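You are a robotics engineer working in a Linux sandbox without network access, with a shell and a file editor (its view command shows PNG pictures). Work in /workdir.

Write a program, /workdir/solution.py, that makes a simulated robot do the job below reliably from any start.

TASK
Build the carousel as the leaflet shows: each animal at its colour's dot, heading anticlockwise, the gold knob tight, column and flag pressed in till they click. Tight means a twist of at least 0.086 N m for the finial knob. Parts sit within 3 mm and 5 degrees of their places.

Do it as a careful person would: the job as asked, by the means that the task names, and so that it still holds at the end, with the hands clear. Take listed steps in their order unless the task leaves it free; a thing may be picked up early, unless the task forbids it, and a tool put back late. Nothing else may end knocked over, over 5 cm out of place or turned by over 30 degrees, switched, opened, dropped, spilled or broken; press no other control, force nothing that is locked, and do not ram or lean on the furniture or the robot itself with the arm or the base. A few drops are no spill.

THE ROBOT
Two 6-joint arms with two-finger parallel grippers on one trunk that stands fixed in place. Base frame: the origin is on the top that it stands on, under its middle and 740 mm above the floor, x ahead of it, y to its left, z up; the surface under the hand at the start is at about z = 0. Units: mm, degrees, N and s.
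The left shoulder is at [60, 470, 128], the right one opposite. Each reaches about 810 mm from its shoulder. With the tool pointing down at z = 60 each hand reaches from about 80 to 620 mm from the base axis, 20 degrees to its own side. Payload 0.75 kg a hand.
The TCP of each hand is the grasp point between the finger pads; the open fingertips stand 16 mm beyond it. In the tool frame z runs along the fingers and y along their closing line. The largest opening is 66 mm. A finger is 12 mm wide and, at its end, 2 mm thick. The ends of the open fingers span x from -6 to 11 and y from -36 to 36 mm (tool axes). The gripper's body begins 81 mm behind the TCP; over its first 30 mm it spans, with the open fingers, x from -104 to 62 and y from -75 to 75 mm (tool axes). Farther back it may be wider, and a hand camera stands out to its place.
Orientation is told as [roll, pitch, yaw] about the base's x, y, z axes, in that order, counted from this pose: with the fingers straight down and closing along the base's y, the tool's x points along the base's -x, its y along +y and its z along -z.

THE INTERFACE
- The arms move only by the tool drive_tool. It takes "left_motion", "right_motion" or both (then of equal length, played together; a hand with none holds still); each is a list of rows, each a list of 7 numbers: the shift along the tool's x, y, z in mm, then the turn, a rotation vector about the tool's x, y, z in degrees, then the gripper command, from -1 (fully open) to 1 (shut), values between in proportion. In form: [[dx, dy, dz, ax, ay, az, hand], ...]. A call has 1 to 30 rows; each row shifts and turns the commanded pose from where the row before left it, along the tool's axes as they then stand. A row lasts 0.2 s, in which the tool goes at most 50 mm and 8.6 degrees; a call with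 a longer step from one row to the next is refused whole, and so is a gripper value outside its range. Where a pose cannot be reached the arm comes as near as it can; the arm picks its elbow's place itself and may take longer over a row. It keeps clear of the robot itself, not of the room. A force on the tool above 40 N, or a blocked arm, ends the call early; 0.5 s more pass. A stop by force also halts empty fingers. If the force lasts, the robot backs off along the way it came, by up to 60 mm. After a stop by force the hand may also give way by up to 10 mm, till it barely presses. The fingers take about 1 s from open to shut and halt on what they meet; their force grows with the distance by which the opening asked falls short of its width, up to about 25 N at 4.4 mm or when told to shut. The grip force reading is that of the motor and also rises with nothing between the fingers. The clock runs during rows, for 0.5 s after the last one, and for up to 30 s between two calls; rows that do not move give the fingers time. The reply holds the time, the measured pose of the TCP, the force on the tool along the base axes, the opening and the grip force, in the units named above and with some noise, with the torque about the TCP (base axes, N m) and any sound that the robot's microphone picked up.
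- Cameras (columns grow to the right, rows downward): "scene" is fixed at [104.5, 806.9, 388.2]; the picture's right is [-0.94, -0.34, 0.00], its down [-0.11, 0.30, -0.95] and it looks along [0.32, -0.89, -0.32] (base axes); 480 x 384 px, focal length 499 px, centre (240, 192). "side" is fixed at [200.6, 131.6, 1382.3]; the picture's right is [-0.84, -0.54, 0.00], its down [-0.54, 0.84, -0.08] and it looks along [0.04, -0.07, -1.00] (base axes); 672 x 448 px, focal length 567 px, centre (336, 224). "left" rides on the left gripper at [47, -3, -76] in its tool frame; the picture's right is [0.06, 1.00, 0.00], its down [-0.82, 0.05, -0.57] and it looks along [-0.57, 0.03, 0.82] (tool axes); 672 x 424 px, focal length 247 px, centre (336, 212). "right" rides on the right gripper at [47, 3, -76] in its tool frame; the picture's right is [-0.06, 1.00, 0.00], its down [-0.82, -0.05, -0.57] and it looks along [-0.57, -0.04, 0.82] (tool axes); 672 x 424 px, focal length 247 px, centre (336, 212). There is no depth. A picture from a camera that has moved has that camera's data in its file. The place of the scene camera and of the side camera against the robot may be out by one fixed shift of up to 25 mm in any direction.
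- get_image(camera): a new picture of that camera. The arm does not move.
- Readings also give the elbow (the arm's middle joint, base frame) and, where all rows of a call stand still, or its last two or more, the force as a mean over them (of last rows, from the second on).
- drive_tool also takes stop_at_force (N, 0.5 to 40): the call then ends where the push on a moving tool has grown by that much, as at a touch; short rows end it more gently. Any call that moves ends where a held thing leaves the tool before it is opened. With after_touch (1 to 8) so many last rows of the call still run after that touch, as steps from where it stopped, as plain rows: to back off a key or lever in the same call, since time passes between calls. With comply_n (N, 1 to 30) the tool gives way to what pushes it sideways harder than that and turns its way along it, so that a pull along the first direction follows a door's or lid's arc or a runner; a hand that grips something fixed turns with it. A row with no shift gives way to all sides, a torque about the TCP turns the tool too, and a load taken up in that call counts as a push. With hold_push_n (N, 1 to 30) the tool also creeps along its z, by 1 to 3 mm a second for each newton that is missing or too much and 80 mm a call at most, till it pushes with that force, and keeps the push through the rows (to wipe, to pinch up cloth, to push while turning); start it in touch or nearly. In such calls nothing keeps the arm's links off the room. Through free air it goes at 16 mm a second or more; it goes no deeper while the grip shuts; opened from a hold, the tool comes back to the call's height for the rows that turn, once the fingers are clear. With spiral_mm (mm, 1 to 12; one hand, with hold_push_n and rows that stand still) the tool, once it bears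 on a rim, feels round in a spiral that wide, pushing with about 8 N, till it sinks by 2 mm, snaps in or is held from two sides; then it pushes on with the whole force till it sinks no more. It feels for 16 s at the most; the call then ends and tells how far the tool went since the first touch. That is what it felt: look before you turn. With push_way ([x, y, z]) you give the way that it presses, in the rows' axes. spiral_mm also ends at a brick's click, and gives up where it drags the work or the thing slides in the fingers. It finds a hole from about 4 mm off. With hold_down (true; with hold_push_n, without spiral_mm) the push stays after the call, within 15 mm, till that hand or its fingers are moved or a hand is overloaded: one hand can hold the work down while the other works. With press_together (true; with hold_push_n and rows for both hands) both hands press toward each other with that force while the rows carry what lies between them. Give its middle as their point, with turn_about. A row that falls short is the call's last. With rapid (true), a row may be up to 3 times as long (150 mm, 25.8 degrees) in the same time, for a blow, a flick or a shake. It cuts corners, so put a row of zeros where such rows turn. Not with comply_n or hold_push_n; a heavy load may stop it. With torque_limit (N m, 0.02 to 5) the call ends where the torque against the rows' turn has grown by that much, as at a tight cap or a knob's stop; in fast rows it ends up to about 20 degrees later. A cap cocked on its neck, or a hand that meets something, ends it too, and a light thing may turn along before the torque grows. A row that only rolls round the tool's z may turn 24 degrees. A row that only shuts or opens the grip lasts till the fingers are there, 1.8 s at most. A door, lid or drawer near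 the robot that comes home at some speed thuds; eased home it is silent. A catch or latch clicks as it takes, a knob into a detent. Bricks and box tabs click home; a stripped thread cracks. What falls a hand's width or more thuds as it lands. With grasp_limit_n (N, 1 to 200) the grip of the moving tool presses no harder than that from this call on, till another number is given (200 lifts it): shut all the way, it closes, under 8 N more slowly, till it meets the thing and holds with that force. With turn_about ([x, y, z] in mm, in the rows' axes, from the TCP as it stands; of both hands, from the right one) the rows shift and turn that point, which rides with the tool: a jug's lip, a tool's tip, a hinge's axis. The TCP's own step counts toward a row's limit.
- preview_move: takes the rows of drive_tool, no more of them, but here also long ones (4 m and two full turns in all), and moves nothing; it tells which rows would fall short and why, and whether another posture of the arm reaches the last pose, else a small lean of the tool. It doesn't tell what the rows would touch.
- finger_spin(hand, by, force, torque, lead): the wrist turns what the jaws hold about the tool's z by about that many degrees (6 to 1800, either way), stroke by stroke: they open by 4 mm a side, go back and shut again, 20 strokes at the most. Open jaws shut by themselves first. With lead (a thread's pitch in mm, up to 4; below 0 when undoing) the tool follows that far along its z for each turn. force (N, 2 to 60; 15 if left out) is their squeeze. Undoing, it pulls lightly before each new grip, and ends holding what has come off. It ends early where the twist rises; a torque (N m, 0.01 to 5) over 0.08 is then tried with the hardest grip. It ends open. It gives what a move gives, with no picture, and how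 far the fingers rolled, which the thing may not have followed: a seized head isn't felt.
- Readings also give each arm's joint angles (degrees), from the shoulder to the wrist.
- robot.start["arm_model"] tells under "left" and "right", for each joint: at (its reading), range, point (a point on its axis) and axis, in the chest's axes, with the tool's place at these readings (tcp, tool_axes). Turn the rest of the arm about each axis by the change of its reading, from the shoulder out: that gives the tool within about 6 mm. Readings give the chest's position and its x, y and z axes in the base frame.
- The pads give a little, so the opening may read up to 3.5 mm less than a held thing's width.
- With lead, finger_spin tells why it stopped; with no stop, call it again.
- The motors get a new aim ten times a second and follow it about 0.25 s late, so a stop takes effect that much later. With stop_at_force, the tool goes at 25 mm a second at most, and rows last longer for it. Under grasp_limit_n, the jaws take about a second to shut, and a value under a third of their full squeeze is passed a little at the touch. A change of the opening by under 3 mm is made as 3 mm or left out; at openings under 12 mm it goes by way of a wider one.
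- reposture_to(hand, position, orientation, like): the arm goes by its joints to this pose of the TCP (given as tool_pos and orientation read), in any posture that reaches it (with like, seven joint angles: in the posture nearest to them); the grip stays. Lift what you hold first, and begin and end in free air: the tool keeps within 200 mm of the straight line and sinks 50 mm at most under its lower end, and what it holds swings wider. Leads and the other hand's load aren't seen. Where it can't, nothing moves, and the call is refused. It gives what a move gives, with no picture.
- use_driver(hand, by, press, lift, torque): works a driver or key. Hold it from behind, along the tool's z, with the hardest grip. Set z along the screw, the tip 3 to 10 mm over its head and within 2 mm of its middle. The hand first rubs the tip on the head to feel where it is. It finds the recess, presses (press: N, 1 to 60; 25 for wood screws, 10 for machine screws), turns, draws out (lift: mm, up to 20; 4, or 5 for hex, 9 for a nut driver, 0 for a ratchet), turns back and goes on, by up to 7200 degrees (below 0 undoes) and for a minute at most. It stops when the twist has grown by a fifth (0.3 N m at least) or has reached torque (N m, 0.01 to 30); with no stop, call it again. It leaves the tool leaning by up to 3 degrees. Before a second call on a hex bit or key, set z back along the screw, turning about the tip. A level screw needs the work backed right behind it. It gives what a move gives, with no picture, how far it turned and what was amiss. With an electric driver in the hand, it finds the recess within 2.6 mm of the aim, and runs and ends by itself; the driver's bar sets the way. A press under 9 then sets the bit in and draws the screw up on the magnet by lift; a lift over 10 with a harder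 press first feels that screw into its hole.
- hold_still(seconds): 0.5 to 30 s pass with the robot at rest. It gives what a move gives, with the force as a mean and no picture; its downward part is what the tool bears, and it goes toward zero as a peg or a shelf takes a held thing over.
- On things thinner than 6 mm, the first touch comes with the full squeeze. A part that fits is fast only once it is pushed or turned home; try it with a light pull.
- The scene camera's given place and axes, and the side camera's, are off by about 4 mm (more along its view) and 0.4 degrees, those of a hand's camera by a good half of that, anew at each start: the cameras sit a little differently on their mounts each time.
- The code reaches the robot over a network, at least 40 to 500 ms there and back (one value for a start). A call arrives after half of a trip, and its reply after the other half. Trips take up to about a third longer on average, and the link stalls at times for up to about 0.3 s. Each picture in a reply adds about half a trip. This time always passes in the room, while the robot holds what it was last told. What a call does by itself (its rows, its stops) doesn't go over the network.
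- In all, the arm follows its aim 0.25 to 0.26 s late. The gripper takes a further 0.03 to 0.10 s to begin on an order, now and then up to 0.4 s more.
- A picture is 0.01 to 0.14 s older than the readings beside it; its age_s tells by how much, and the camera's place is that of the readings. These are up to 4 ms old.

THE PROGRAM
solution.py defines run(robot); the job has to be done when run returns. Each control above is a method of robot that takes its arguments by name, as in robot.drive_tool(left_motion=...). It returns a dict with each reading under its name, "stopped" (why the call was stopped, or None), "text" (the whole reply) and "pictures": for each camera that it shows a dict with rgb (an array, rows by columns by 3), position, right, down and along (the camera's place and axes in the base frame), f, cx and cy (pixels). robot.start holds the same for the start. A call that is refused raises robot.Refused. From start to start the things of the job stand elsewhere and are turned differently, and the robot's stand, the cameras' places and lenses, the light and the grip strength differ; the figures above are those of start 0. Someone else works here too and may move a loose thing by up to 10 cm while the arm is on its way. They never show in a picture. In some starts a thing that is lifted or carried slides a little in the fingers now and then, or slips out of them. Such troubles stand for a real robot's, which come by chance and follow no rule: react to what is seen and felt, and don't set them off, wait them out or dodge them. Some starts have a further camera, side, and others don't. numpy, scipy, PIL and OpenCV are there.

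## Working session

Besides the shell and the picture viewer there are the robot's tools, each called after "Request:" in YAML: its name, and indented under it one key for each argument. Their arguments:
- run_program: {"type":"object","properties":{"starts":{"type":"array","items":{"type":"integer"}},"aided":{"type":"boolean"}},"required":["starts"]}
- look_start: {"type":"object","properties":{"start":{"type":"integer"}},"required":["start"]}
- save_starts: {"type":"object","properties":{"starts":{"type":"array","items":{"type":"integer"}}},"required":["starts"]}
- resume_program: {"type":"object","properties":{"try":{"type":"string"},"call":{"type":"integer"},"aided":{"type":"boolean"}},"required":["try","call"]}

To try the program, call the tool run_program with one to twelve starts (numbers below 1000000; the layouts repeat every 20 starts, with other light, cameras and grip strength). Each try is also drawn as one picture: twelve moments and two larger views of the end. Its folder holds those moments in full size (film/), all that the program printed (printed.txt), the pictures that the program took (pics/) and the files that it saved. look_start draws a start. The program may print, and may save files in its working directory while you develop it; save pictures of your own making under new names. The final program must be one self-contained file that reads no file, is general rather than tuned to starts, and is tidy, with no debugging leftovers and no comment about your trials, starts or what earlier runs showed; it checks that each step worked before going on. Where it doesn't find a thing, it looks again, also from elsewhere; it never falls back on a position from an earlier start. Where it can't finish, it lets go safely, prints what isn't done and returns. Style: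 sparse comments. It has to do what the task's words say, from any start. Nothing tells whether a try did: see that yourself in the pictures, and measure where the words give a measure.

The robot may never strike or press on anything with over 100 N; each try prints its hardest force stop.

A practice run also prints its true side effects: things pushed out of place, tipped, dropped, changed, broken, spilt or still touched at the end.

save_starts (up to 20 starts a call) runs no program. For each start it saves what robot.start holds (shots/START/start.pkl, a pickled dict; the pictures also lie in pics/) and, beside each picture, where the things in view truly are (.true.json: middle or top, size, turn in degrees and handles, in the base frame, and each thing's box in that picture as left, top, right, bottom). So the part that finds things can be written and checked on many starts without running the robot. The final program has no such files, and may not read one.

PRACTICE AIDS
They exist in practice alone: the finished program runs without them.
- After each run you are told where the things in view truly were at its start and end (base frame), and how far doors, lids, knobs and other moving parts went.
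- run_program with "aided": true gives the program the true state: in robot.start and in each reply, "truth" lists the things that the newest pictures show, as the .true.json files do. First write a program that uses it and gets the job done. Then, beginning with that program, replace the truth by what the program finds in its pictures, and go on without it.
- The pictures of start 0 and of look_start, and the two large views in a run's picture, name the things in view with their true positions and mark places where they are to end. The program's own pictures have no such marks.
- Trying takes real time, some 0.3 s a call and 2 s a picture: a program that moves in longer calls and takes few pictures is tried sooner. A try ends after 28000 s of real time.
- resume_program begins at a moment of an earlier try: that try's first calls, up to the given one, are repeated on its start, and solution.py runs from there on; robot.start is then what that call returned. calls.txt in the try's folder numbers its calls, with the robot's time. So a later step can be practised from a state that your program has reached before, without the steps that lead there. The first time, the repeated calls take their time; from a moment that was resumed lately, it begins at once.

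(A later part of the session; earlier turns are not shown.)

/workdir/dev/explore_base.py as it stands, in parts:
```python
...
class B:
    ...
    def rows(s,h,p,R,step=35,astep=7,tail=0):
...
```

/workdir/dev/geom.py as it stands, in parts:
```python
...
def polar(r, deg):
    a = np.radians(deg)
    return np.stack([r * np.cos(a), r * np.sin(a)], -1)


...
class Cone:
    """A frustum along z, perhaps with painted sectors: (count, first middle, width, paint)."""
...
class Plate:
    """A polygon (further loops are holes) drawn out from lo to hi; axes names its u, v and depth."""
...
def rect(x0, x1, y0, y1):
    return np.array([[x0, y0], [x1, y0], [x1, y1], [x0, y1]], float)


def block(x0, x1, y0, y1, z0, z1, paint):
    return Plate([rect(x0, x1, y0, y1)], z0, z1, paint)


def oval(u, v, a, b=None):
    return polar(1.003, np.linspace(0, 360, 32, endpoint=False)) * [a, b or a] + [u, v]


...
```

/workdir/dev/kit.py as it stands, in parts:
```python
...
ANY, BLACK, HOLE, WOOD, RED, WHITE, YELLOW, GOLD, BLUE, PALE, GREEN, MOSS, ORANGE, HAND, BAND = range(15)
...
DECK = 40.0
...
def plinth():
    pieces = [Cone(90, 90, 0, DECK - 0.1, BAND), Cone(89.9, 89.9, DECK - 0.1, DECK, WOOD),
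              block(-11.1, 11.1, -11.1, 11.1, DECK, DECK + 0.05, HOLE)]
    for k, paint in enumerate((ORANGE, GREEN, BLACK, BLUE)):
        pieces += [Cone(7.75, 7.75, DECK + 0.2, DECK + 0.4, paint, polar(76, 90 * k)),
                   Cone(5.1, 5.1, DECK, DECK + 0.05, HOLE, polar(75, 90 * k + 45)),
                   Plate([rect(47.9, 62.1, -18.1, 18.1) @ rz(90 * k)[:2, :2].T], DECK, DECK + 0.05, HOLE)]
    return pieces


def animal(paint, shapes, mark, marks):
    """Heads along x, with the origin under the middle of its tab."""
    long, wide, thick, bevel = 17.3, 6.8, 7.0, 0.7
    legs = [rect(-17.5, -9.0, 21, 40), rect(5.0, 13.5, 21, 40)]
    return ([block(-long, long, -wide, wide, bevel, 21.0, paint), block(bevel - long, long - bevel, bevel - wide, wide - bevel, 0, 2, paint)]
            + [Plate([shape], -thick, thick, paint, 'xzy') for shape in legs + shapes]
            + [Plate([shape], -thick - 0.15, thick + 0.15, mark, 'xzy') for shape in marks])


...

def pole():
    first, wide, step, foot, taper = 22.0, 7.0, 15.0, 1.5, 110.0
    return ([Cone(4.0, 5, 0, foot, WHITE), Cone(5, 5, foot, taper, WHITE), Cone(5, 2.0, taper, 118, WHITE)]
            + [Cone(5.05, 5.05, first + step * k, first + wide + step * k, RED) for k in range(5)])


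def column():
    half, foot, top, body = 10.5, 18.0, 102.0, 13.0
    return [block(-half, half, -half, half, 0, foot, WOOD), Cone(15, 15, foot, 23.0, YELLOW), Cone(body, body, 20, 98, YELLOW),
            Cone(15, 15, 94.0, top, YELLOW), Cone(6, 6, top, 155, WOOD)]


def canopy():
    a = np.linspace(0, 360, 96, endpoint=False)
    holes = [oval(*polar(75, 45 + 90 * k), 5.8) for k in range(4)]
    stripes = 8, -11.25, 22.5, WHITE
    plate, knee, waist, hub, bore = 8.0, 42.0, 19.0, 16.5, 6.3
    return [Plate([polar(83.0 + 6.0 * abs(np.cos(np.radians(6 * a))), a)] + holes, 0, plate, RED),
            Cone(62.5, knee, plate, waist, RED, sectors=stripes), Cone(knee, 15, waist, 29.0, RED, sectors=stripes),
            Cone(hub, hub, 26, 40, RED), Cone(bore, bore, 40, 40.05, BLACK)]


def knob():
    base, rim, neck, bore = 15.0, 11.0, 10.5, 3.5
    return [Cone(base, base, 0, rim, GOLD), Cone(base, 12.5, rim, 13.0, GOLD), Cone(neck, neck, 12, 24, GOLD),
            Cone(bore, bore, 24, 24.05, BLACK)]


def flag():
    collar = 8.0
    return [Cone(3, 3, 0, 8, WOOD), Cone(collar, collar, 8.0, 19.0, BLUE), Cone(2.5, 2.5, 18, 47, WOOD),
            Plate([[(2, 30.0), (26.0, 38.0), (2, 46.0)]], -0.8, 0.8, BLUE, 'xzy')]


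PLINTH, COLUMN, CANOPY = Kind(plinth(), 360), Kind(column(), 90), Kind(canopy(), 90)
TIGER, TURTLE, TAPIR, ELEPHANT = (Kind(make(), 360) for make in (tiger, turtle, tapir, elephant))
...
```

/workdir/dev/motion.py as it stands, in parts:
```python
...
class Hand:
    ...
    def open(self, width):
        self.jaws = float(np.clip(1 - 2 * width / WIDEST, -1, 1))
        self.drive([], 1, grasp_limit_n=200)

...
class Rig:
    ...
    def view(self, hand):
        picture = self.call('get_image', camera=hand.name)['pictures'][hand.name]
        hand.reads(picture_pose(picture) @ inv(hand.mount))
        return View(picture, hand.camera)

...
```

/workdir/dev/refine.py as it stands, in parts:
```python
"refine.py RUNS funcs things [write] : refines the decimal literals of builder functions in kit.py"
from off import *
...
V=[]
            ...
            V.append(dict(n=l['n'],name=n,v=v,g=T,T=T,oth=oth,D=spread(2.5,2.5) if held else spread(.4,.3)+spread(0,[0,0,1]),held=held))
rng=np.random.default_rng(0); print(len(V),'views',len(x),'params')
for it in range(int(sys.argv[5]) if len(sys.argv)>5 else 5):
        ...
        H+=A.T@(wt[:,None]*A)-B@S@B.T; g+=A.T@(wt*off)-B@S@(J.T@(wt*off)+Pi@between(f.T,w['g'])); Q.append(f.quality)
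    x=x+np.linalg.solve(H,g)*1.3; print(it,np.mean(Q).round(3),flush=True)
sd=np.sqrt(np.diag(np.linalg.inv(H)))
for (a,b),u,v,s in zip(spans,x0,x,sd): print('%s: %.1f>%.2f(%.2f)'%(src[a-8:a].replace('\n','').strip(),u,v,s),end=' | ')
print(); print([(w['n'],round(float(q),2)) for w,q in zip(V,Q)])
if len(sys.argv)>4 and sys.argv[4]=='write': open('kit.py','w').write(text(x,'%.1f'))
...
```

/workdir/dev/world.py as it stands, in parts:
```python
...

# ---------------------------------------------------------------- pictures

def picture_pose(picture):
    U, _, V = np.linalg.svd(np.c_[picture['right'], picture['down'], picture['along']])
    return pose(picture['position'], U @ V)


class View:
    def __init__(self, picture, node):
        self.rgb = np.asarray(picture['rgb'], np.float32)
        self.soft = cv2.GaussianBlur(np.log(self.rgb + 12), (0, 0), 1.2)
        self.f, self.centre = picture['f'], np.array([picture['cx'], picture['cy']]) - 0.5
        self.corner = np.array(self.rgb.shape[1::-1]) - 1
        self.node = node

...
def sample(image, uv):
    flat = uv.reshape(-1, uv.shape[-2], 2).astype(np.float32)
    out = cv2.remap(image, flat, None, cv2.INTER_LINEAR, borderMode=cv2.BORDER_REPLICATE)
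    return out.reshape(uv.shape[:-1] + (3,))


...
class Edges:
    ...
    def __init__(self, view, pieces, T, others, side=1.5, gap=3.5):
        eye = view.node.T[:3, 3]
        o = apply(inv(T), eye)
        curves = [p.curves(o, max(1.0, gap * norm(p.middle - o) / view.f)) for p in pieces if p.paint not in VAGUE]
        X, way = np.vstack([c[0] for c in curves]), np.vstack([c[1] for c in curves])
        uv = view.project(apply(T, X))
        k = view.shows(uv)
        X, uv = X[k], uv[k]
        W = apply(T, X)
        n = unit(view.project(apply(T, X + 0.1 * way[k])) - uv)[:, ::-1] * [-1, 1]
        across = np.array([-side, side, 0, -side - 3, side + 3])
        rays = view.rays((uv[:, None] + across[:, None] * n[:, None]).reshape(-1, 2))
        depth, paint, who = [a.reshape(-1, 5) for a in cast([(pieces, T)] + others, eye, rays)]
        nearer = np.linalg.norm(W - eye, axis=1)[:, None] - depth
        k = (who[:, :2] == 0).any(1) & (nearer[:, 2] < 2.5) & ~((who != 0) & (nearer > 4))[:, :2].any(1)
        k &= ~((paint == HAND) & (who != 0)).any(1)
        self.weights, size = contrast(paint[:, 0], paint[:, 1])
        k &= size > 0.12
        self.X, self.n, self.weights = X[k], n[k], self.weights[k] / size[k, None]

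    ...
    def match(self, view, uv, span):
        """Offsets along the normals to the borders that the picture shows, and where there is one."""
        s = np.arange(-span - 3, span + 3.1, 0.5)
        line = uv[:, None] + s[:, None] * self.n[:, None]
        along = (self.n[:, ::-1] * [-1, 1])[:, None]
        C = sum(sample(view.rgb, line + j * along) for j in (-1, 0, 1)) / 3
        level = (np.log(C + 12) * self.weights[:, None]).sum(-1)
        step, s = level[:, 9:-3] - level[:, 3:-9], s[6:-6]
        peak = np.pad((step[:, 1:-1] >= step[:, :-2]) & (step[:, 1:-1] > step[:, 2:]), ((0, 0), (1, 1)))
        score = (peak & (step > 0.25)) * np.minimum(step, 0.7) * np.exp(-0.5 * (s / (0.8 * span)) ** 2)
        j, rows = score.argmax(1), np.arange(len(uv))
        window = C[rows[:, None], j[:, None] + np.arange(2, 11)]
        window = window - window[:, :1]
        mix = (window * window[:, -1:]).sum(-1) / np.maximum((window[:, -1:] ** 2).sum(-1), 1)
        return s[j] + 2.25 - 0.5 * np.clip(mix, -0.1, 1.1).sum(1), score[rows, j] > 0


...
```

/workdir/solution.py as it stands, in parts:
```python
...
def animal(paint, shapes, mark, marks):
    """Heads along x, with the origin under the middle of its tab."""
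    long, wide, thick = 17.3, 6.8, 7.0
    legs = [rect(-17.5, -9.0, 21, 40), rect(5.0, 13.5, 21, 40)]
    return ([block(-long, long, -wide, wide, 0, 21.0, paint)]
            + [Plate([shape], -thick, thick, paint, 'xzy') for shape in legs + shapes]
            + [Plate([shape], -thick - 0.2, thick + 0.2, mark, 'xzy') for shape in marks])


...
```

View /tmp/m.png

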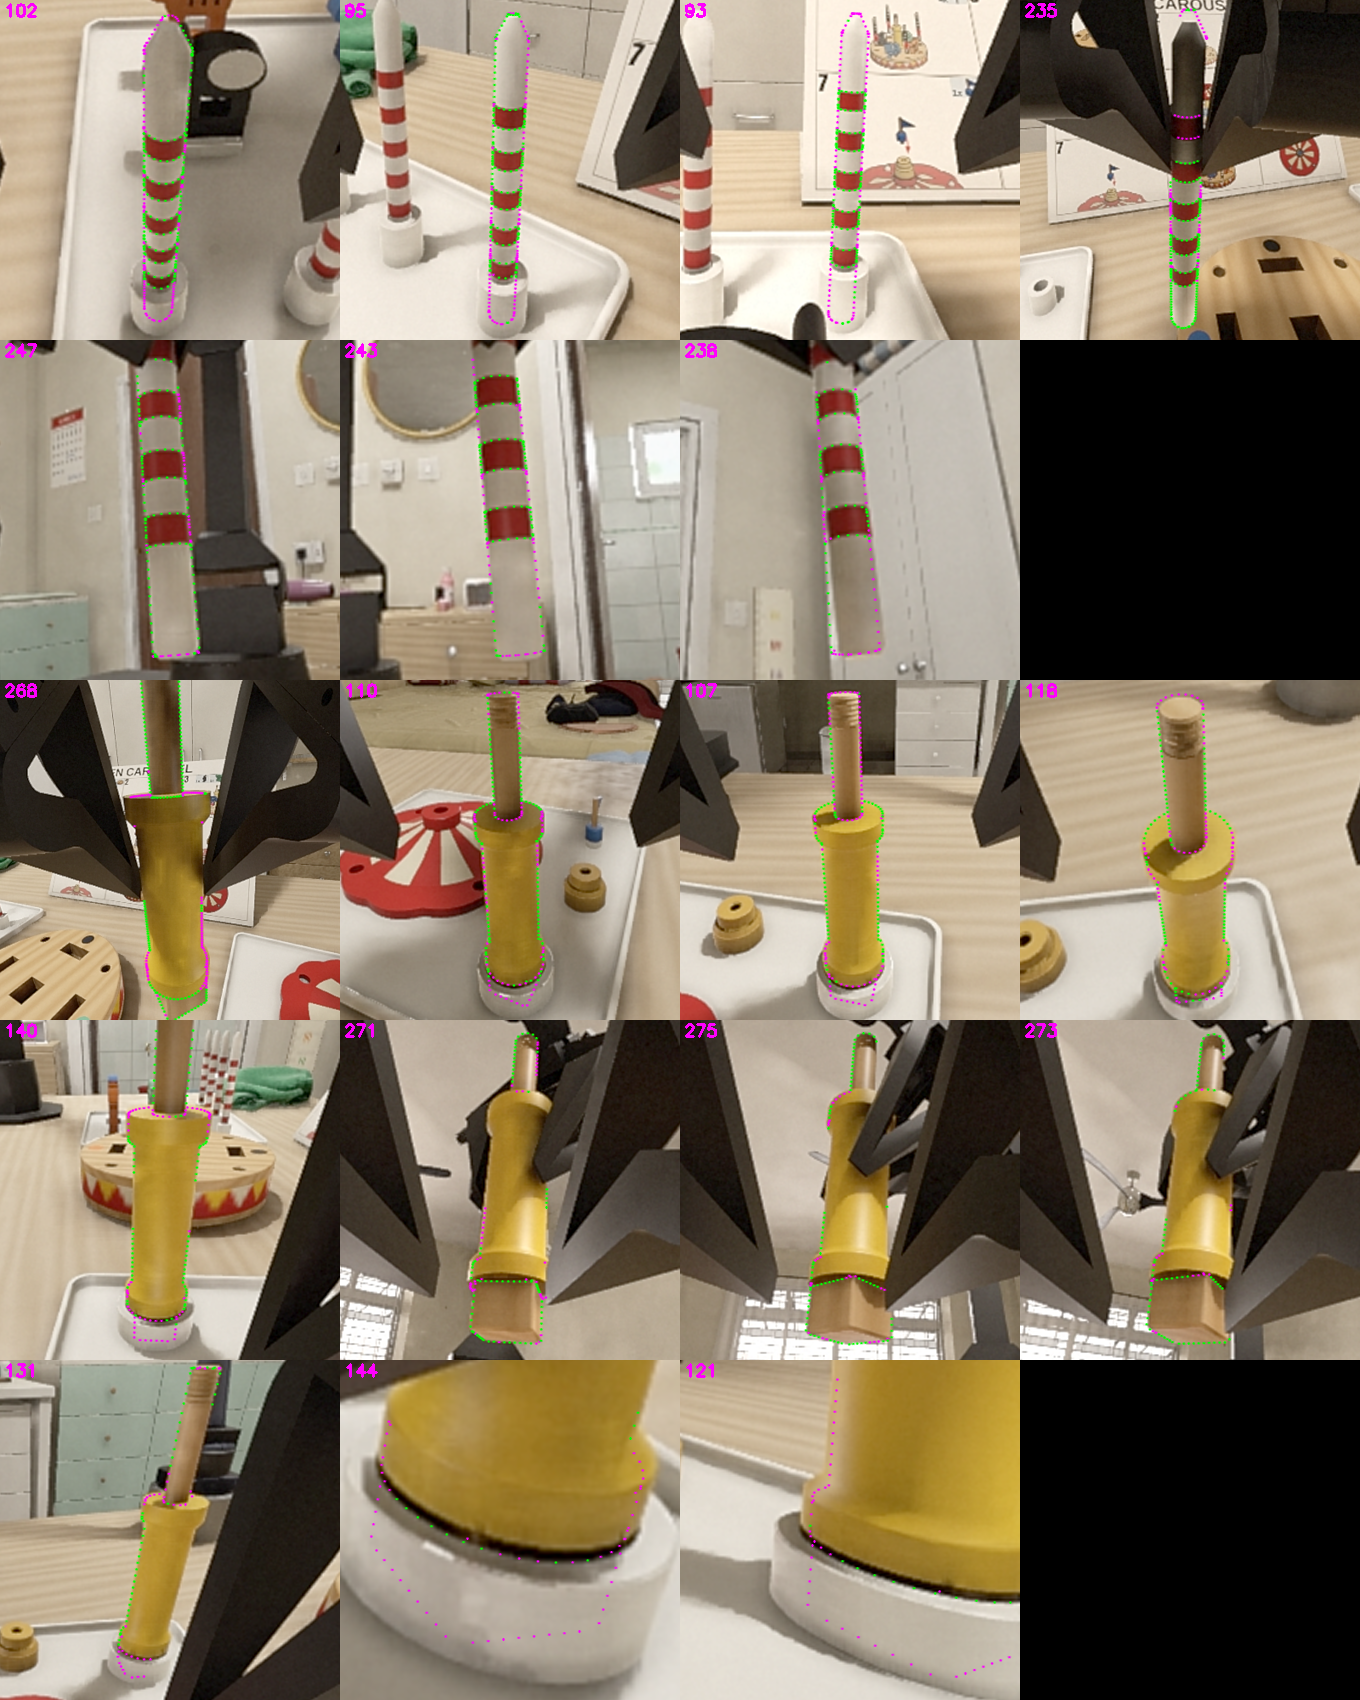

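View /tmp/z.png

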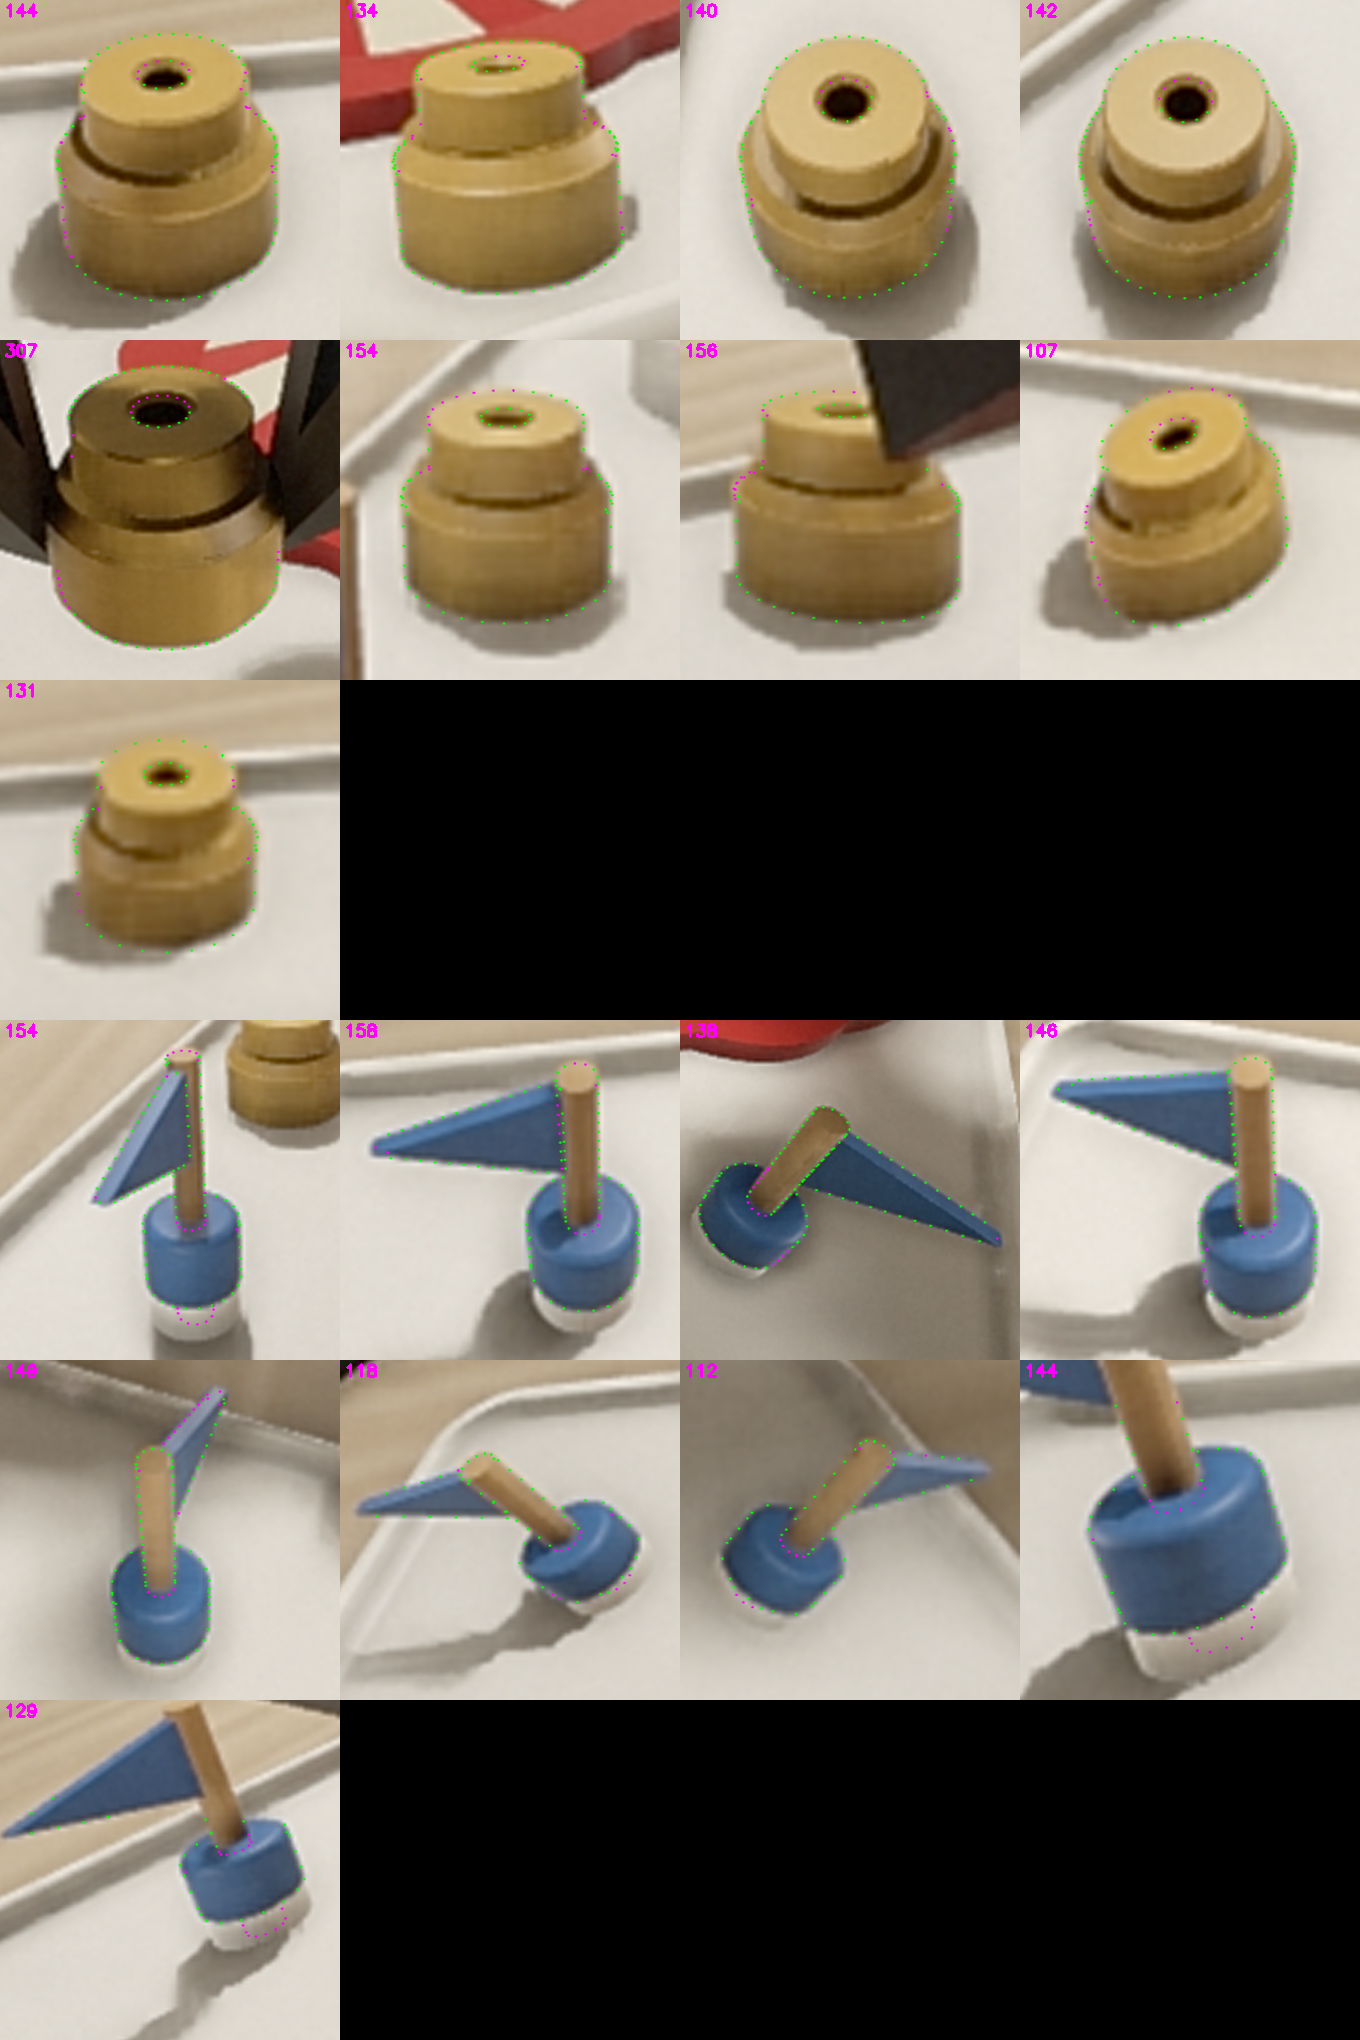

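```bash
cd /workdir/dev && export OMP_NUM_THREADS=1 OPENBLAS_NUM_THREADS=1 && python3 - <<'E'
s=open('world.py').read()
s=s.replace("        window = C[rows[:, None], j[:, None] + np.arange(2, 11)]\n","        window = C[rows[:, None], j[:, None] + np.arange(2, 11)]\n")
s=s.replace("""        self.rgb = np.asarray(picture['rgb'], np.float32)
""","""        self.rgb = np.asarray(picture['rgb'], np.float32)
        self.light = 255 * (self.rgb / 255) ** GAMMA
""").replace("C = sum(sample(view.rgb, line + j * along) for j in (-1, 0, 1)) / 3\n        level = (np.log(C + 12) * self.weights[:, None]).sum(-1)","C = sum(sample(view.light, line + j * along) for j in (-1, 0, 1)) / 3\n        level = (np.log(255 * (C / 255) ** (1 / GAMMA) + 12) * self.weights[:, None]).sum(-1)")
s=s.replace("# ---------------------------------------------------------------- pictures\n","# ---------------------------------------------------------------- pictures\n\nimport os\nGAMMA = float(os.environ.get('GAMMA', 2.2))\n\n")
s=s.replace("np.maximum((window[:, -1:] ** 2).sum(-1), 1)","np.maximum((window[:, -1:] ** 2).sum(-1), 0.01)").replace("k &= size > 0.12","k &= size > 0.2")
open('world.py','w').write(s)
s=open('kit.py').read()
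a=s.index('def pole'); b=s.index('PLINTH, COLUMN')
s=s[:a]+'''def pole():
    first, wide, step, r = 22.4, 7.0, 15.0, 5.1
    return ([Cone(5, 5, 0, 111, WHITE), Cone(5, 1.5, 111, 118, WHITE)]
            + [Cone(r, r, first + step * k, first + wide + step * k, RED) for k in range(5)])


def column():
    half, foot, top, body, flange, dowel = 10.6, 16.8, 103.0, 12.8, 15.0, 6.0
    return [block(-half, half, -half, half, 0, foot, WOOD), Cone(flange, flange, foot, 24.0, YELLOW),
            Cone(body, body, 20, 98, YELLOW), Cone(flange, flange, 95.0, top, YELLOW), Cone(dowel, dowel, top, 155.0, WOOD)]


def canopy():
    a = np.linspace(0, 360, 96, endpoint=False)
    holes = [oval(*polar(75, 45 + 90 * k), 6.2) for k in range(4)]
    stripes = 8, -11.25, 22.5, WHITE
    plate, knee, waist, hub, bore = 8.0, 43.2, 14.2, 16.6, 6.2
    return [Plate([polar(85.5 + 4.0 * abs(np.cos(np.radians(6 * a))), a)] + holes, 0, plate, RED),
            Cone(62.8, knee, plate, waist, RED, sectors=stripes), Cone(knee, 15, waist, 28.6, RED, sectors=stripes),
            Cone(hub, hub, 26, 40.0, RED), Cone(bore, bore, 40, 40.05, BLACK)]


def knob():
    base, rim, neck, bore = 15.0, 11.5, 10.8, 3.0
    return [Cone(base, base, 0, rim, GOLD), Cone(base, 12.5, rim, 15.0, GOLD), Cone(neck, neck, 12, 24.0, GOLD),
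            Cone(bore, bore, 23.95, 24.05, BLACK)]


def flag():
    collar, stick, half, low = 8.0, 2.5, 1.5, 7.4
    return [Cone(3, 3, 0, low, WOOD), Cone(collar, collar, low, 18.2, BLUE), Cone(stick, stick, 17, 47.0, WOOD),
            Plate([[(2, 30.5), (25.0, 37.9), (2, 45.3)]], -half, half, BLUE, 'xzy')]


'''+s[b:]
s=s.replace("""    pieces = [Cone(90, 90, 0, DECK - 0.1, BAND), Cone(89.9, 89.9, DECK - 0.1, DECK, WOOD),
              block(-11.1, 11.1, -11.1, 11.1, DECK, DECK + 0.05, HOLE)]""","""    rim, square, long, wide, hole, dot = 89.9, 11.1, 18.1, 7.1, 5.1, 7.7
    pieces = [Cone(90, 90, 0, DECK - 0.15, BAND), Cone(rim, rim, DECK - 0.15, DECK, WOOD),
              block(-square, square, -square, square, DECK, DECK + 0.05, HOLE)]""").replace("Cone(7.75, 7.75, DECK + 0.2, DECK + 0.4, paint, polar(76, 90 * k))","Cone(dot, dot, DECK + 0.25, DECK + 0.45, paint, polar(76.0, 90 * k))").replace("Cone(5.1, 5.1, DECK, DECK + 0.05, HOLE, polar(75, 90","Cone(hole, hole, DECK, DECK + 0.05, HOLE, polar(75, 90").replace("rect(47.9, 62.1, -18.1, 18.1)","rect(55.0 - wide, 55.0 + wide, -long, long)")
s=s.replace("[block(-long, long, -wide, wide, bevel, 21.0, paint), block(bevel - long, long - bevel, bevel - wide, wide - bevel, 0, 2, paint)]","[block(-long, long, -wide, wide, 0, 21.0, paint)]").replace("long, wide, thick, bevel = 17.3, 6.8, 7.0, 0.7","long, wide, thick = 17.3, 6.8, 7.0")
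open('kit.py','w').write(s)
s=open('refine.py').read()
s=s.replace("print(len(V),'views'","V=V[:30] if names==['plinth'] else V; print(len(V),'views'").replace("print(); print([(w['n'],round(float(q),2)) for w,q in zip(V,Q)])","print()").replace("print(it,np.mean(Q).round(3),flush=True)","print(np.mean(Q).round(3),end=' ',flush=True)")
open('refine.py','w').write(s)
E
for g in 1.0 2.2; do (for k in plinth pole column canopy knob flag; do GAMMA=$g python3 refine.py 007 $k $k no 4; done > /tmp/r$g.txt 2>&1 &) ; done; sleep 100; while pgrep -f refine.py >/dev/null; do sleep 3; done; cat /tmp/r1.0.txt; echo; cat /tmp/r2.2.txt
```

```text
29 views 9 params
0.794 0.799 0.8 0.799 , dot =: 89.9>89.46(0.04) | = 89.9,: 11.1>11.12(0.03) | , 11.1,: 18.1>18.13(0.03) | , 18.1,: 7.1>7.12(0.87) | 1, 7.1,: 5.1>5.05(0.03) | 1, 5.1,: 7.7>7.77(0.02) | , polar(: 76.0>76.16(0.04) | e([rect(: 55.0>55.12(0.87) | - wide,: 55.0>55.14(0.87) | 
13 views 5 params
0.873 0.164 0.845 0.113 ep, r =: 22.4>22.37(1.46) | = 22.4,: 7.0>7.00(1.46) | 4, 7.0,: 15.0>14.80(0.56) | , 15.0,: 5.1>5.01(0.13) | Cone(5,: 1.5>1.19(0.20) | 
21 views 9 params
0.522 0.634 0.651 0.652 dowel =: 10.6>10.73(0.04) | = 10.6,: 16.8>17.11(0.09) | , 16.8,: 103.0>103.04(0.11) | 103.0,: 12.8>12.67(0.02) | , 12.8,: 15.0>15.77(0.02) | , 15.0,: 6.0>5.90(0.02) | , foot,: 24.0>24.98(0.13) | flange,: 95.0>95.45(0.15) | l, top,: 155.0>154.65(0.14) | 
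23 views 12 params
0.906 0.909 0.912 0.913 0 * k),: 6.2>6.30(0.07) | -11.25,: 22.5>22.95(0.03) | bore =: 8.0>7.92(0.06) | = 8.0,: 43.2>40.78(0.16) | , 43.2,: 14.2>15.03(0.09) | , 14.2,: 16.6>16.68(0.05) | , 16.6,: 6.2>6.20(0.07) | ([polar(: 85.5>85.51(0.06) | (85.5 +: 4.0>3.95(0.04) | Cone(: 62.8>62.85(0.04) | waist,: 28.6>28.78(0.07) | ub, 26,: 40.0>39.40(0.11) | 
18 views 7 params
0.76 0.817 0.831 0.825 bore =: 15.0>14.76(0.02) | = 15.0,: 11.5>11.96(0.11) | , 11.5,: 10.8>10.94(0.03) | , 10.8,: 3.0>3.33(0.04) | e(base,: 12.5>13.58(0.07) | 5, rim,: 15.0>14.90(0.16) | ck, 12,: 24.0>23.58(0.06) | 
17 views 10 params
0.742 0.762 0.764 0.779 , low =: 8.0>7.72(0.02) | = 8.0,: 2.5>2.44(0.01) | 0, 2.5,: 1.5>1.48(0.03) | 5, 1.5,: 7.4>7.59(0.15) | r, low,: 18.2>18.40(0.15) | ck, 17,: 47.0>47.27(0.14) | e([[(2,: 30.5>30.73(0.16) | 30.5), (: 25.0>24.58(0.20) | (25.0,: 37.9>38.06(0.17) | 9), (2,: 45.3>45.49(0.15) | 

29 views 9 params
0.786 0.805 0.804 0.803 , dot =: 89.9>89.39(0.04) | = 89.9,: 11.1>11.27(0.03) | , 11.1,: 18.1>18.30(0.03) | , 18.1,: 7.1>7.22(0.87) | 1, 7.1,: 5.1>5.26(0.03) | 1, 5.1,: 7.7>7.87(0.02) | , polar(: 76.0>76.15(0.04) | e([rect(: 55.0>55.06(0.87) | - wide,: 55.0>55.18(0.87) | 
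13 views 5 params
0.879 0.164 0.887 0.113 ep, r =: 22.4>22.37(1.46) | = 22.4,: 7.0>6.96(1.46) | 4, 7.0,: 15.0>14.83(0.55) | , 15.0,: 5.1>4.94(0.23) | Cone(5,: 1.5>1.17(0.19) | 
21 views 9 params
0.497 0.611 0.635 0.629 dowel =: 10.6>10.83(0.04) | = 10.6,: 16.8>17.07(0.09) | , 16.8,: 103.0>103.01(0.11) | 103.0,: 12.8>12.85(0.02) | , 12.8,: 15.0>15.90(0.02) | , 15.0,: 6.0>5.94(0.02) | , foot,: 24.0>24.88(0.13) | flange,: 95.0>95.46(0.15) | l, top,: 155.0>154.63(0.14) | 
23 views 12 params
0.908 0.908 0.911 0.913 0 * k),: 6.2>6.17(0.07) | -11.25,: 22.5>22.69(0.03) | bore =: 8.0>7.99(0.06) | = 8.0,: 43.2>40.60(0.16) | , 43.2,: 14.2>15.15(0.09) | , 14.2,: 16.6>16.79(0.05) | , 16.6,: 6.2>6.38(0.06) | ([polar(: 85.5>85.60(0.06) | (85.5 +: 4.0>3.96(0.04) | Cone(: 62.8>62.76(0.04) | waist,: 28.6>28.90(0.07) | ub, 26,: 40.0>39.47(0.11) | 
18 views 7 params
0.758 0.819 0.824 0.827 bore =: 15.0>14.89(0.02) | = 15.0,: 11.5>11.79(0.10) | , 11.5,: 10.8>10.98(0.04) | , 10.8,: 3.0>3.64(0.05) | e(base,: 12.5>13.58(0.07) | 5, rim,: 15.0>14.98(0.16) | ck, 12,: 24.0>23.53(0.06) | 
17 views 10 params
0.765 0.768 0.769 0.776 , low =: 8.0>7.80(0.02) | = 8.0,: 2.5>2.45(0.01) | 0, 2.5,: 1.5>1.48(0.03) | 5, 1.5,: 7.4>7.59(0.15) | r, low,: 18.2>18.42(0.15) | ck, 17,: 47.0>47.34(0.14) | e([[(2,: 30.5>30.63(0.16) | 30.5), (: 25.0>24.99(0.18) | (25.0,: 37.9>38.04(0.17) | 9), (2,: 45.3>45.58(0.15) | 
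```

```bash
cd /workdir/dev && export OMP_NUM_THREADS=1 OPENBLAS_NUM_THREADS=1 && python3 - <<'E'
s=open('world.py').read()
s=s.replace("import os\nGAMMA = float(os.environ.get('GAMMA', 2.2))\n\n","GAMMA = 2.2\n\n")
open('world.py','w').write(s)
s=open('kit.py').read()
s=s.replace("89.9, 11.1, 18.1, 7.1, 5.1, 7.7","89.4, 11.3, 18.3, 7.2, 5.3, 7.9").replace("polar(76.0,","polar(76,").replace("55.0 - wide, 55.0 + wide","55 - wide, 55 + wide")
s=s.replace("first, wide, step, r = 22.4, 7.0, 15.0, 5.1","first, wide, step, r = 22.4, 7.0, 15.0, 5.05")
s=s.replace("10.6, 16.8, 103.0, 12.8, 15.0, 6.0","10.9, 17.0, 103.0, 12.9, 15.9, 6.0").replace("foot, 24.0, YELLOW","foot, 25.0, YELLOW").replace("95.0, top","95.3, top").replace("top, 155.0","top, 154.7")
s=s.replace("8.0, 43.2, 14.2, 16.6, 6.2","8.0, 40.6, 15.1, 16.8, 6.4").replace("85.5 + 4.0","85.6 + 4.0").replace("waist, 28.6","waist, 28.9").replace("26, 40.0, RED), Cone(bore, bore, 40, 40.05","26, 39.6, RED), Cone(bore, bore, 39.65, 39.75")
s=s.replace("15.0, 11.5, 10.8, 3.0","14.9, 11.8, 11.0, 3.6").replace("12.5, rim, 15.0","13.6, rim, 15.0").replace("12, 24.0, GOLD","12, 23.6, GOLD").replace("23.95, 24.05","23.65, 23.75")
s=s.replace("8.0, 2.5, 1.5, 7.4","7.8, 2.5, 1.5, 7.6").replace("low, 18.2","low, 18.4").replace("17, 47.0","17, 47.2").replace("(2, 30.5), (25.0, 37.9), (2, 45.3)","(2, 30.6), (25.0, 38.0), (2, 45.6)")
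open('kit.py','w').write(s)
E
(python3 refine.py 007 pole pole no 4 > /tmp/r1.txt 2>&1 &); python3 refine.py 007 animal,tiger,elephant,turtle,tapir tiger,elephant,turtle,tapir write 6 | cut -c1-700; cat /tmp/r1.txt; sed -n '/^def animal/,/^def pole/p' kit.py
```

```text
34 views 91 params
0.762 0.8 0.817 0.816 0.821 0.82 thick =: 17.3>17.42(0.03) | = 17.3,: 6.8>6.83(0.02) | 3, 6.8,: 7.0>6.97(0.01) | [rect(-: 17.5>17.96(0.06) | -17.5, -: 9.0>9.35(0.13) | ), rect(: 5.0>4.92(0.16) | ct(5.0,: 13.5>13.77(0.08) | ide, 0,: 21.0>20.65(0.10) | , [bar(-: 11.0>11.19(0.23) | (-11.0,: 45.0>45.19(0.19) | , 45.0,: 7.5>7.92(0.25) | 0, 7.5,: 45.0>45.22(0.23) | , 45.0,: 9.0>9.00(0.11) | ), oval(: 17.5>17.59(0.16) | l(17.5,: 54.2>54.27(0.14) | , 54.2,: 9.5>10.00(0.13) | 2, 9.5,: 8.7>8.89(0.11) | ), oval(: 13.5>13.71(0.17) | l(13.5,: 63.8>64.04(0.21) | , 63.8,: 2.8>3.00(0.12) | bar(-: 18.0>17.83(0.66) | (-18.0,: 48.0>47.40(0.66) | 48.0, -: 25.0>25.34(0.28) | -25.0,: 54.0>54.63(0.35) | , 54.0,: 2
13 views 4 params
0.89 0.907 0.905 0.905 ep, r =: 22.4>22.32(0.17) | = 22.4,: 7.0>7.03(0.03) | 4, 7.0,: 15.0>15.10(0.03) | Cone(5,: 1.5>0.89(0.14) | 
def animal(paint, shapes, mark, marks):
    """Heads along x, with the origin under the middle of its tab."""
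    long, wide, thick = 17.4, 6.8, 7.0
    legs = [rect(-18.0, -9.4, 21, 40), rect(4.9, 13.8, 21, 40)]
    return ([block(-long, long, -wide, wide, 0, 20.7, paint)]
            + [Plate([shape], -thick, thick, paint, 'xzy') for shape in legs + shapes]
            + [Plate([shape], -thick - 0.15, thick + 0.15, mark, 'xzy') for shape in marks])


def tiger():
    return animal(ORANGE, [bar(-11.2, 45.2, 7.9, 45.2, 9.0), oval(17.6, 54.3, 10.0, 8.9), oval(13.7, 64.0, 3.0),
                           bar(-17.8, 47.4, -25.3, 54.6, 2.5), bar(-25.1, 53.9, -25.2, 64.0, 2.5)],
                  BLACK, [rect(-13.3, -10.6, 44.0, 52.8) + [7 * k, 0] for k in range(3)])


def elephant():
    return animal(BLUE, [oval(-3.1, 46.5, 18.6, 14.8), oval(14.7, 54.4, 10.9, 10.9), bar(23.2, 52.0, 26.9, 33.8, 3.4)],
                  PALE, [oval(8.8, 52.6, 6.0, 9.1)])


def turtle():
    return animal(GREEN, [oval(-2.9, 28.7, 21.9, 28.4)[:17], oval(23.0, 45.3, 6.8, 5.4), bar(13.3, 31.7, 22.1, 43.2, 3.3)],
                  MOSS, [oval(-13.9 + 11 * k, 37.4, 4.4) for k in range(3)] + [oval(-7.9 + 10 * k, 48.3, 4.4) for k in range(2)])


def tapir():
    return animal(BLACK, [oval(-3.4, 46.7, 19.4, 13.4), oval(16.7, 48.1, 9.5, 7.1), bar(22.5, 47.6, 27.3, 41.2, 2.9),
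                          oval(12.5, 59.8, 2.8, 4.3)],
                  WHITE, [oval(-9.3, 48.7, 11.9, 10.1)])


def pole():
```

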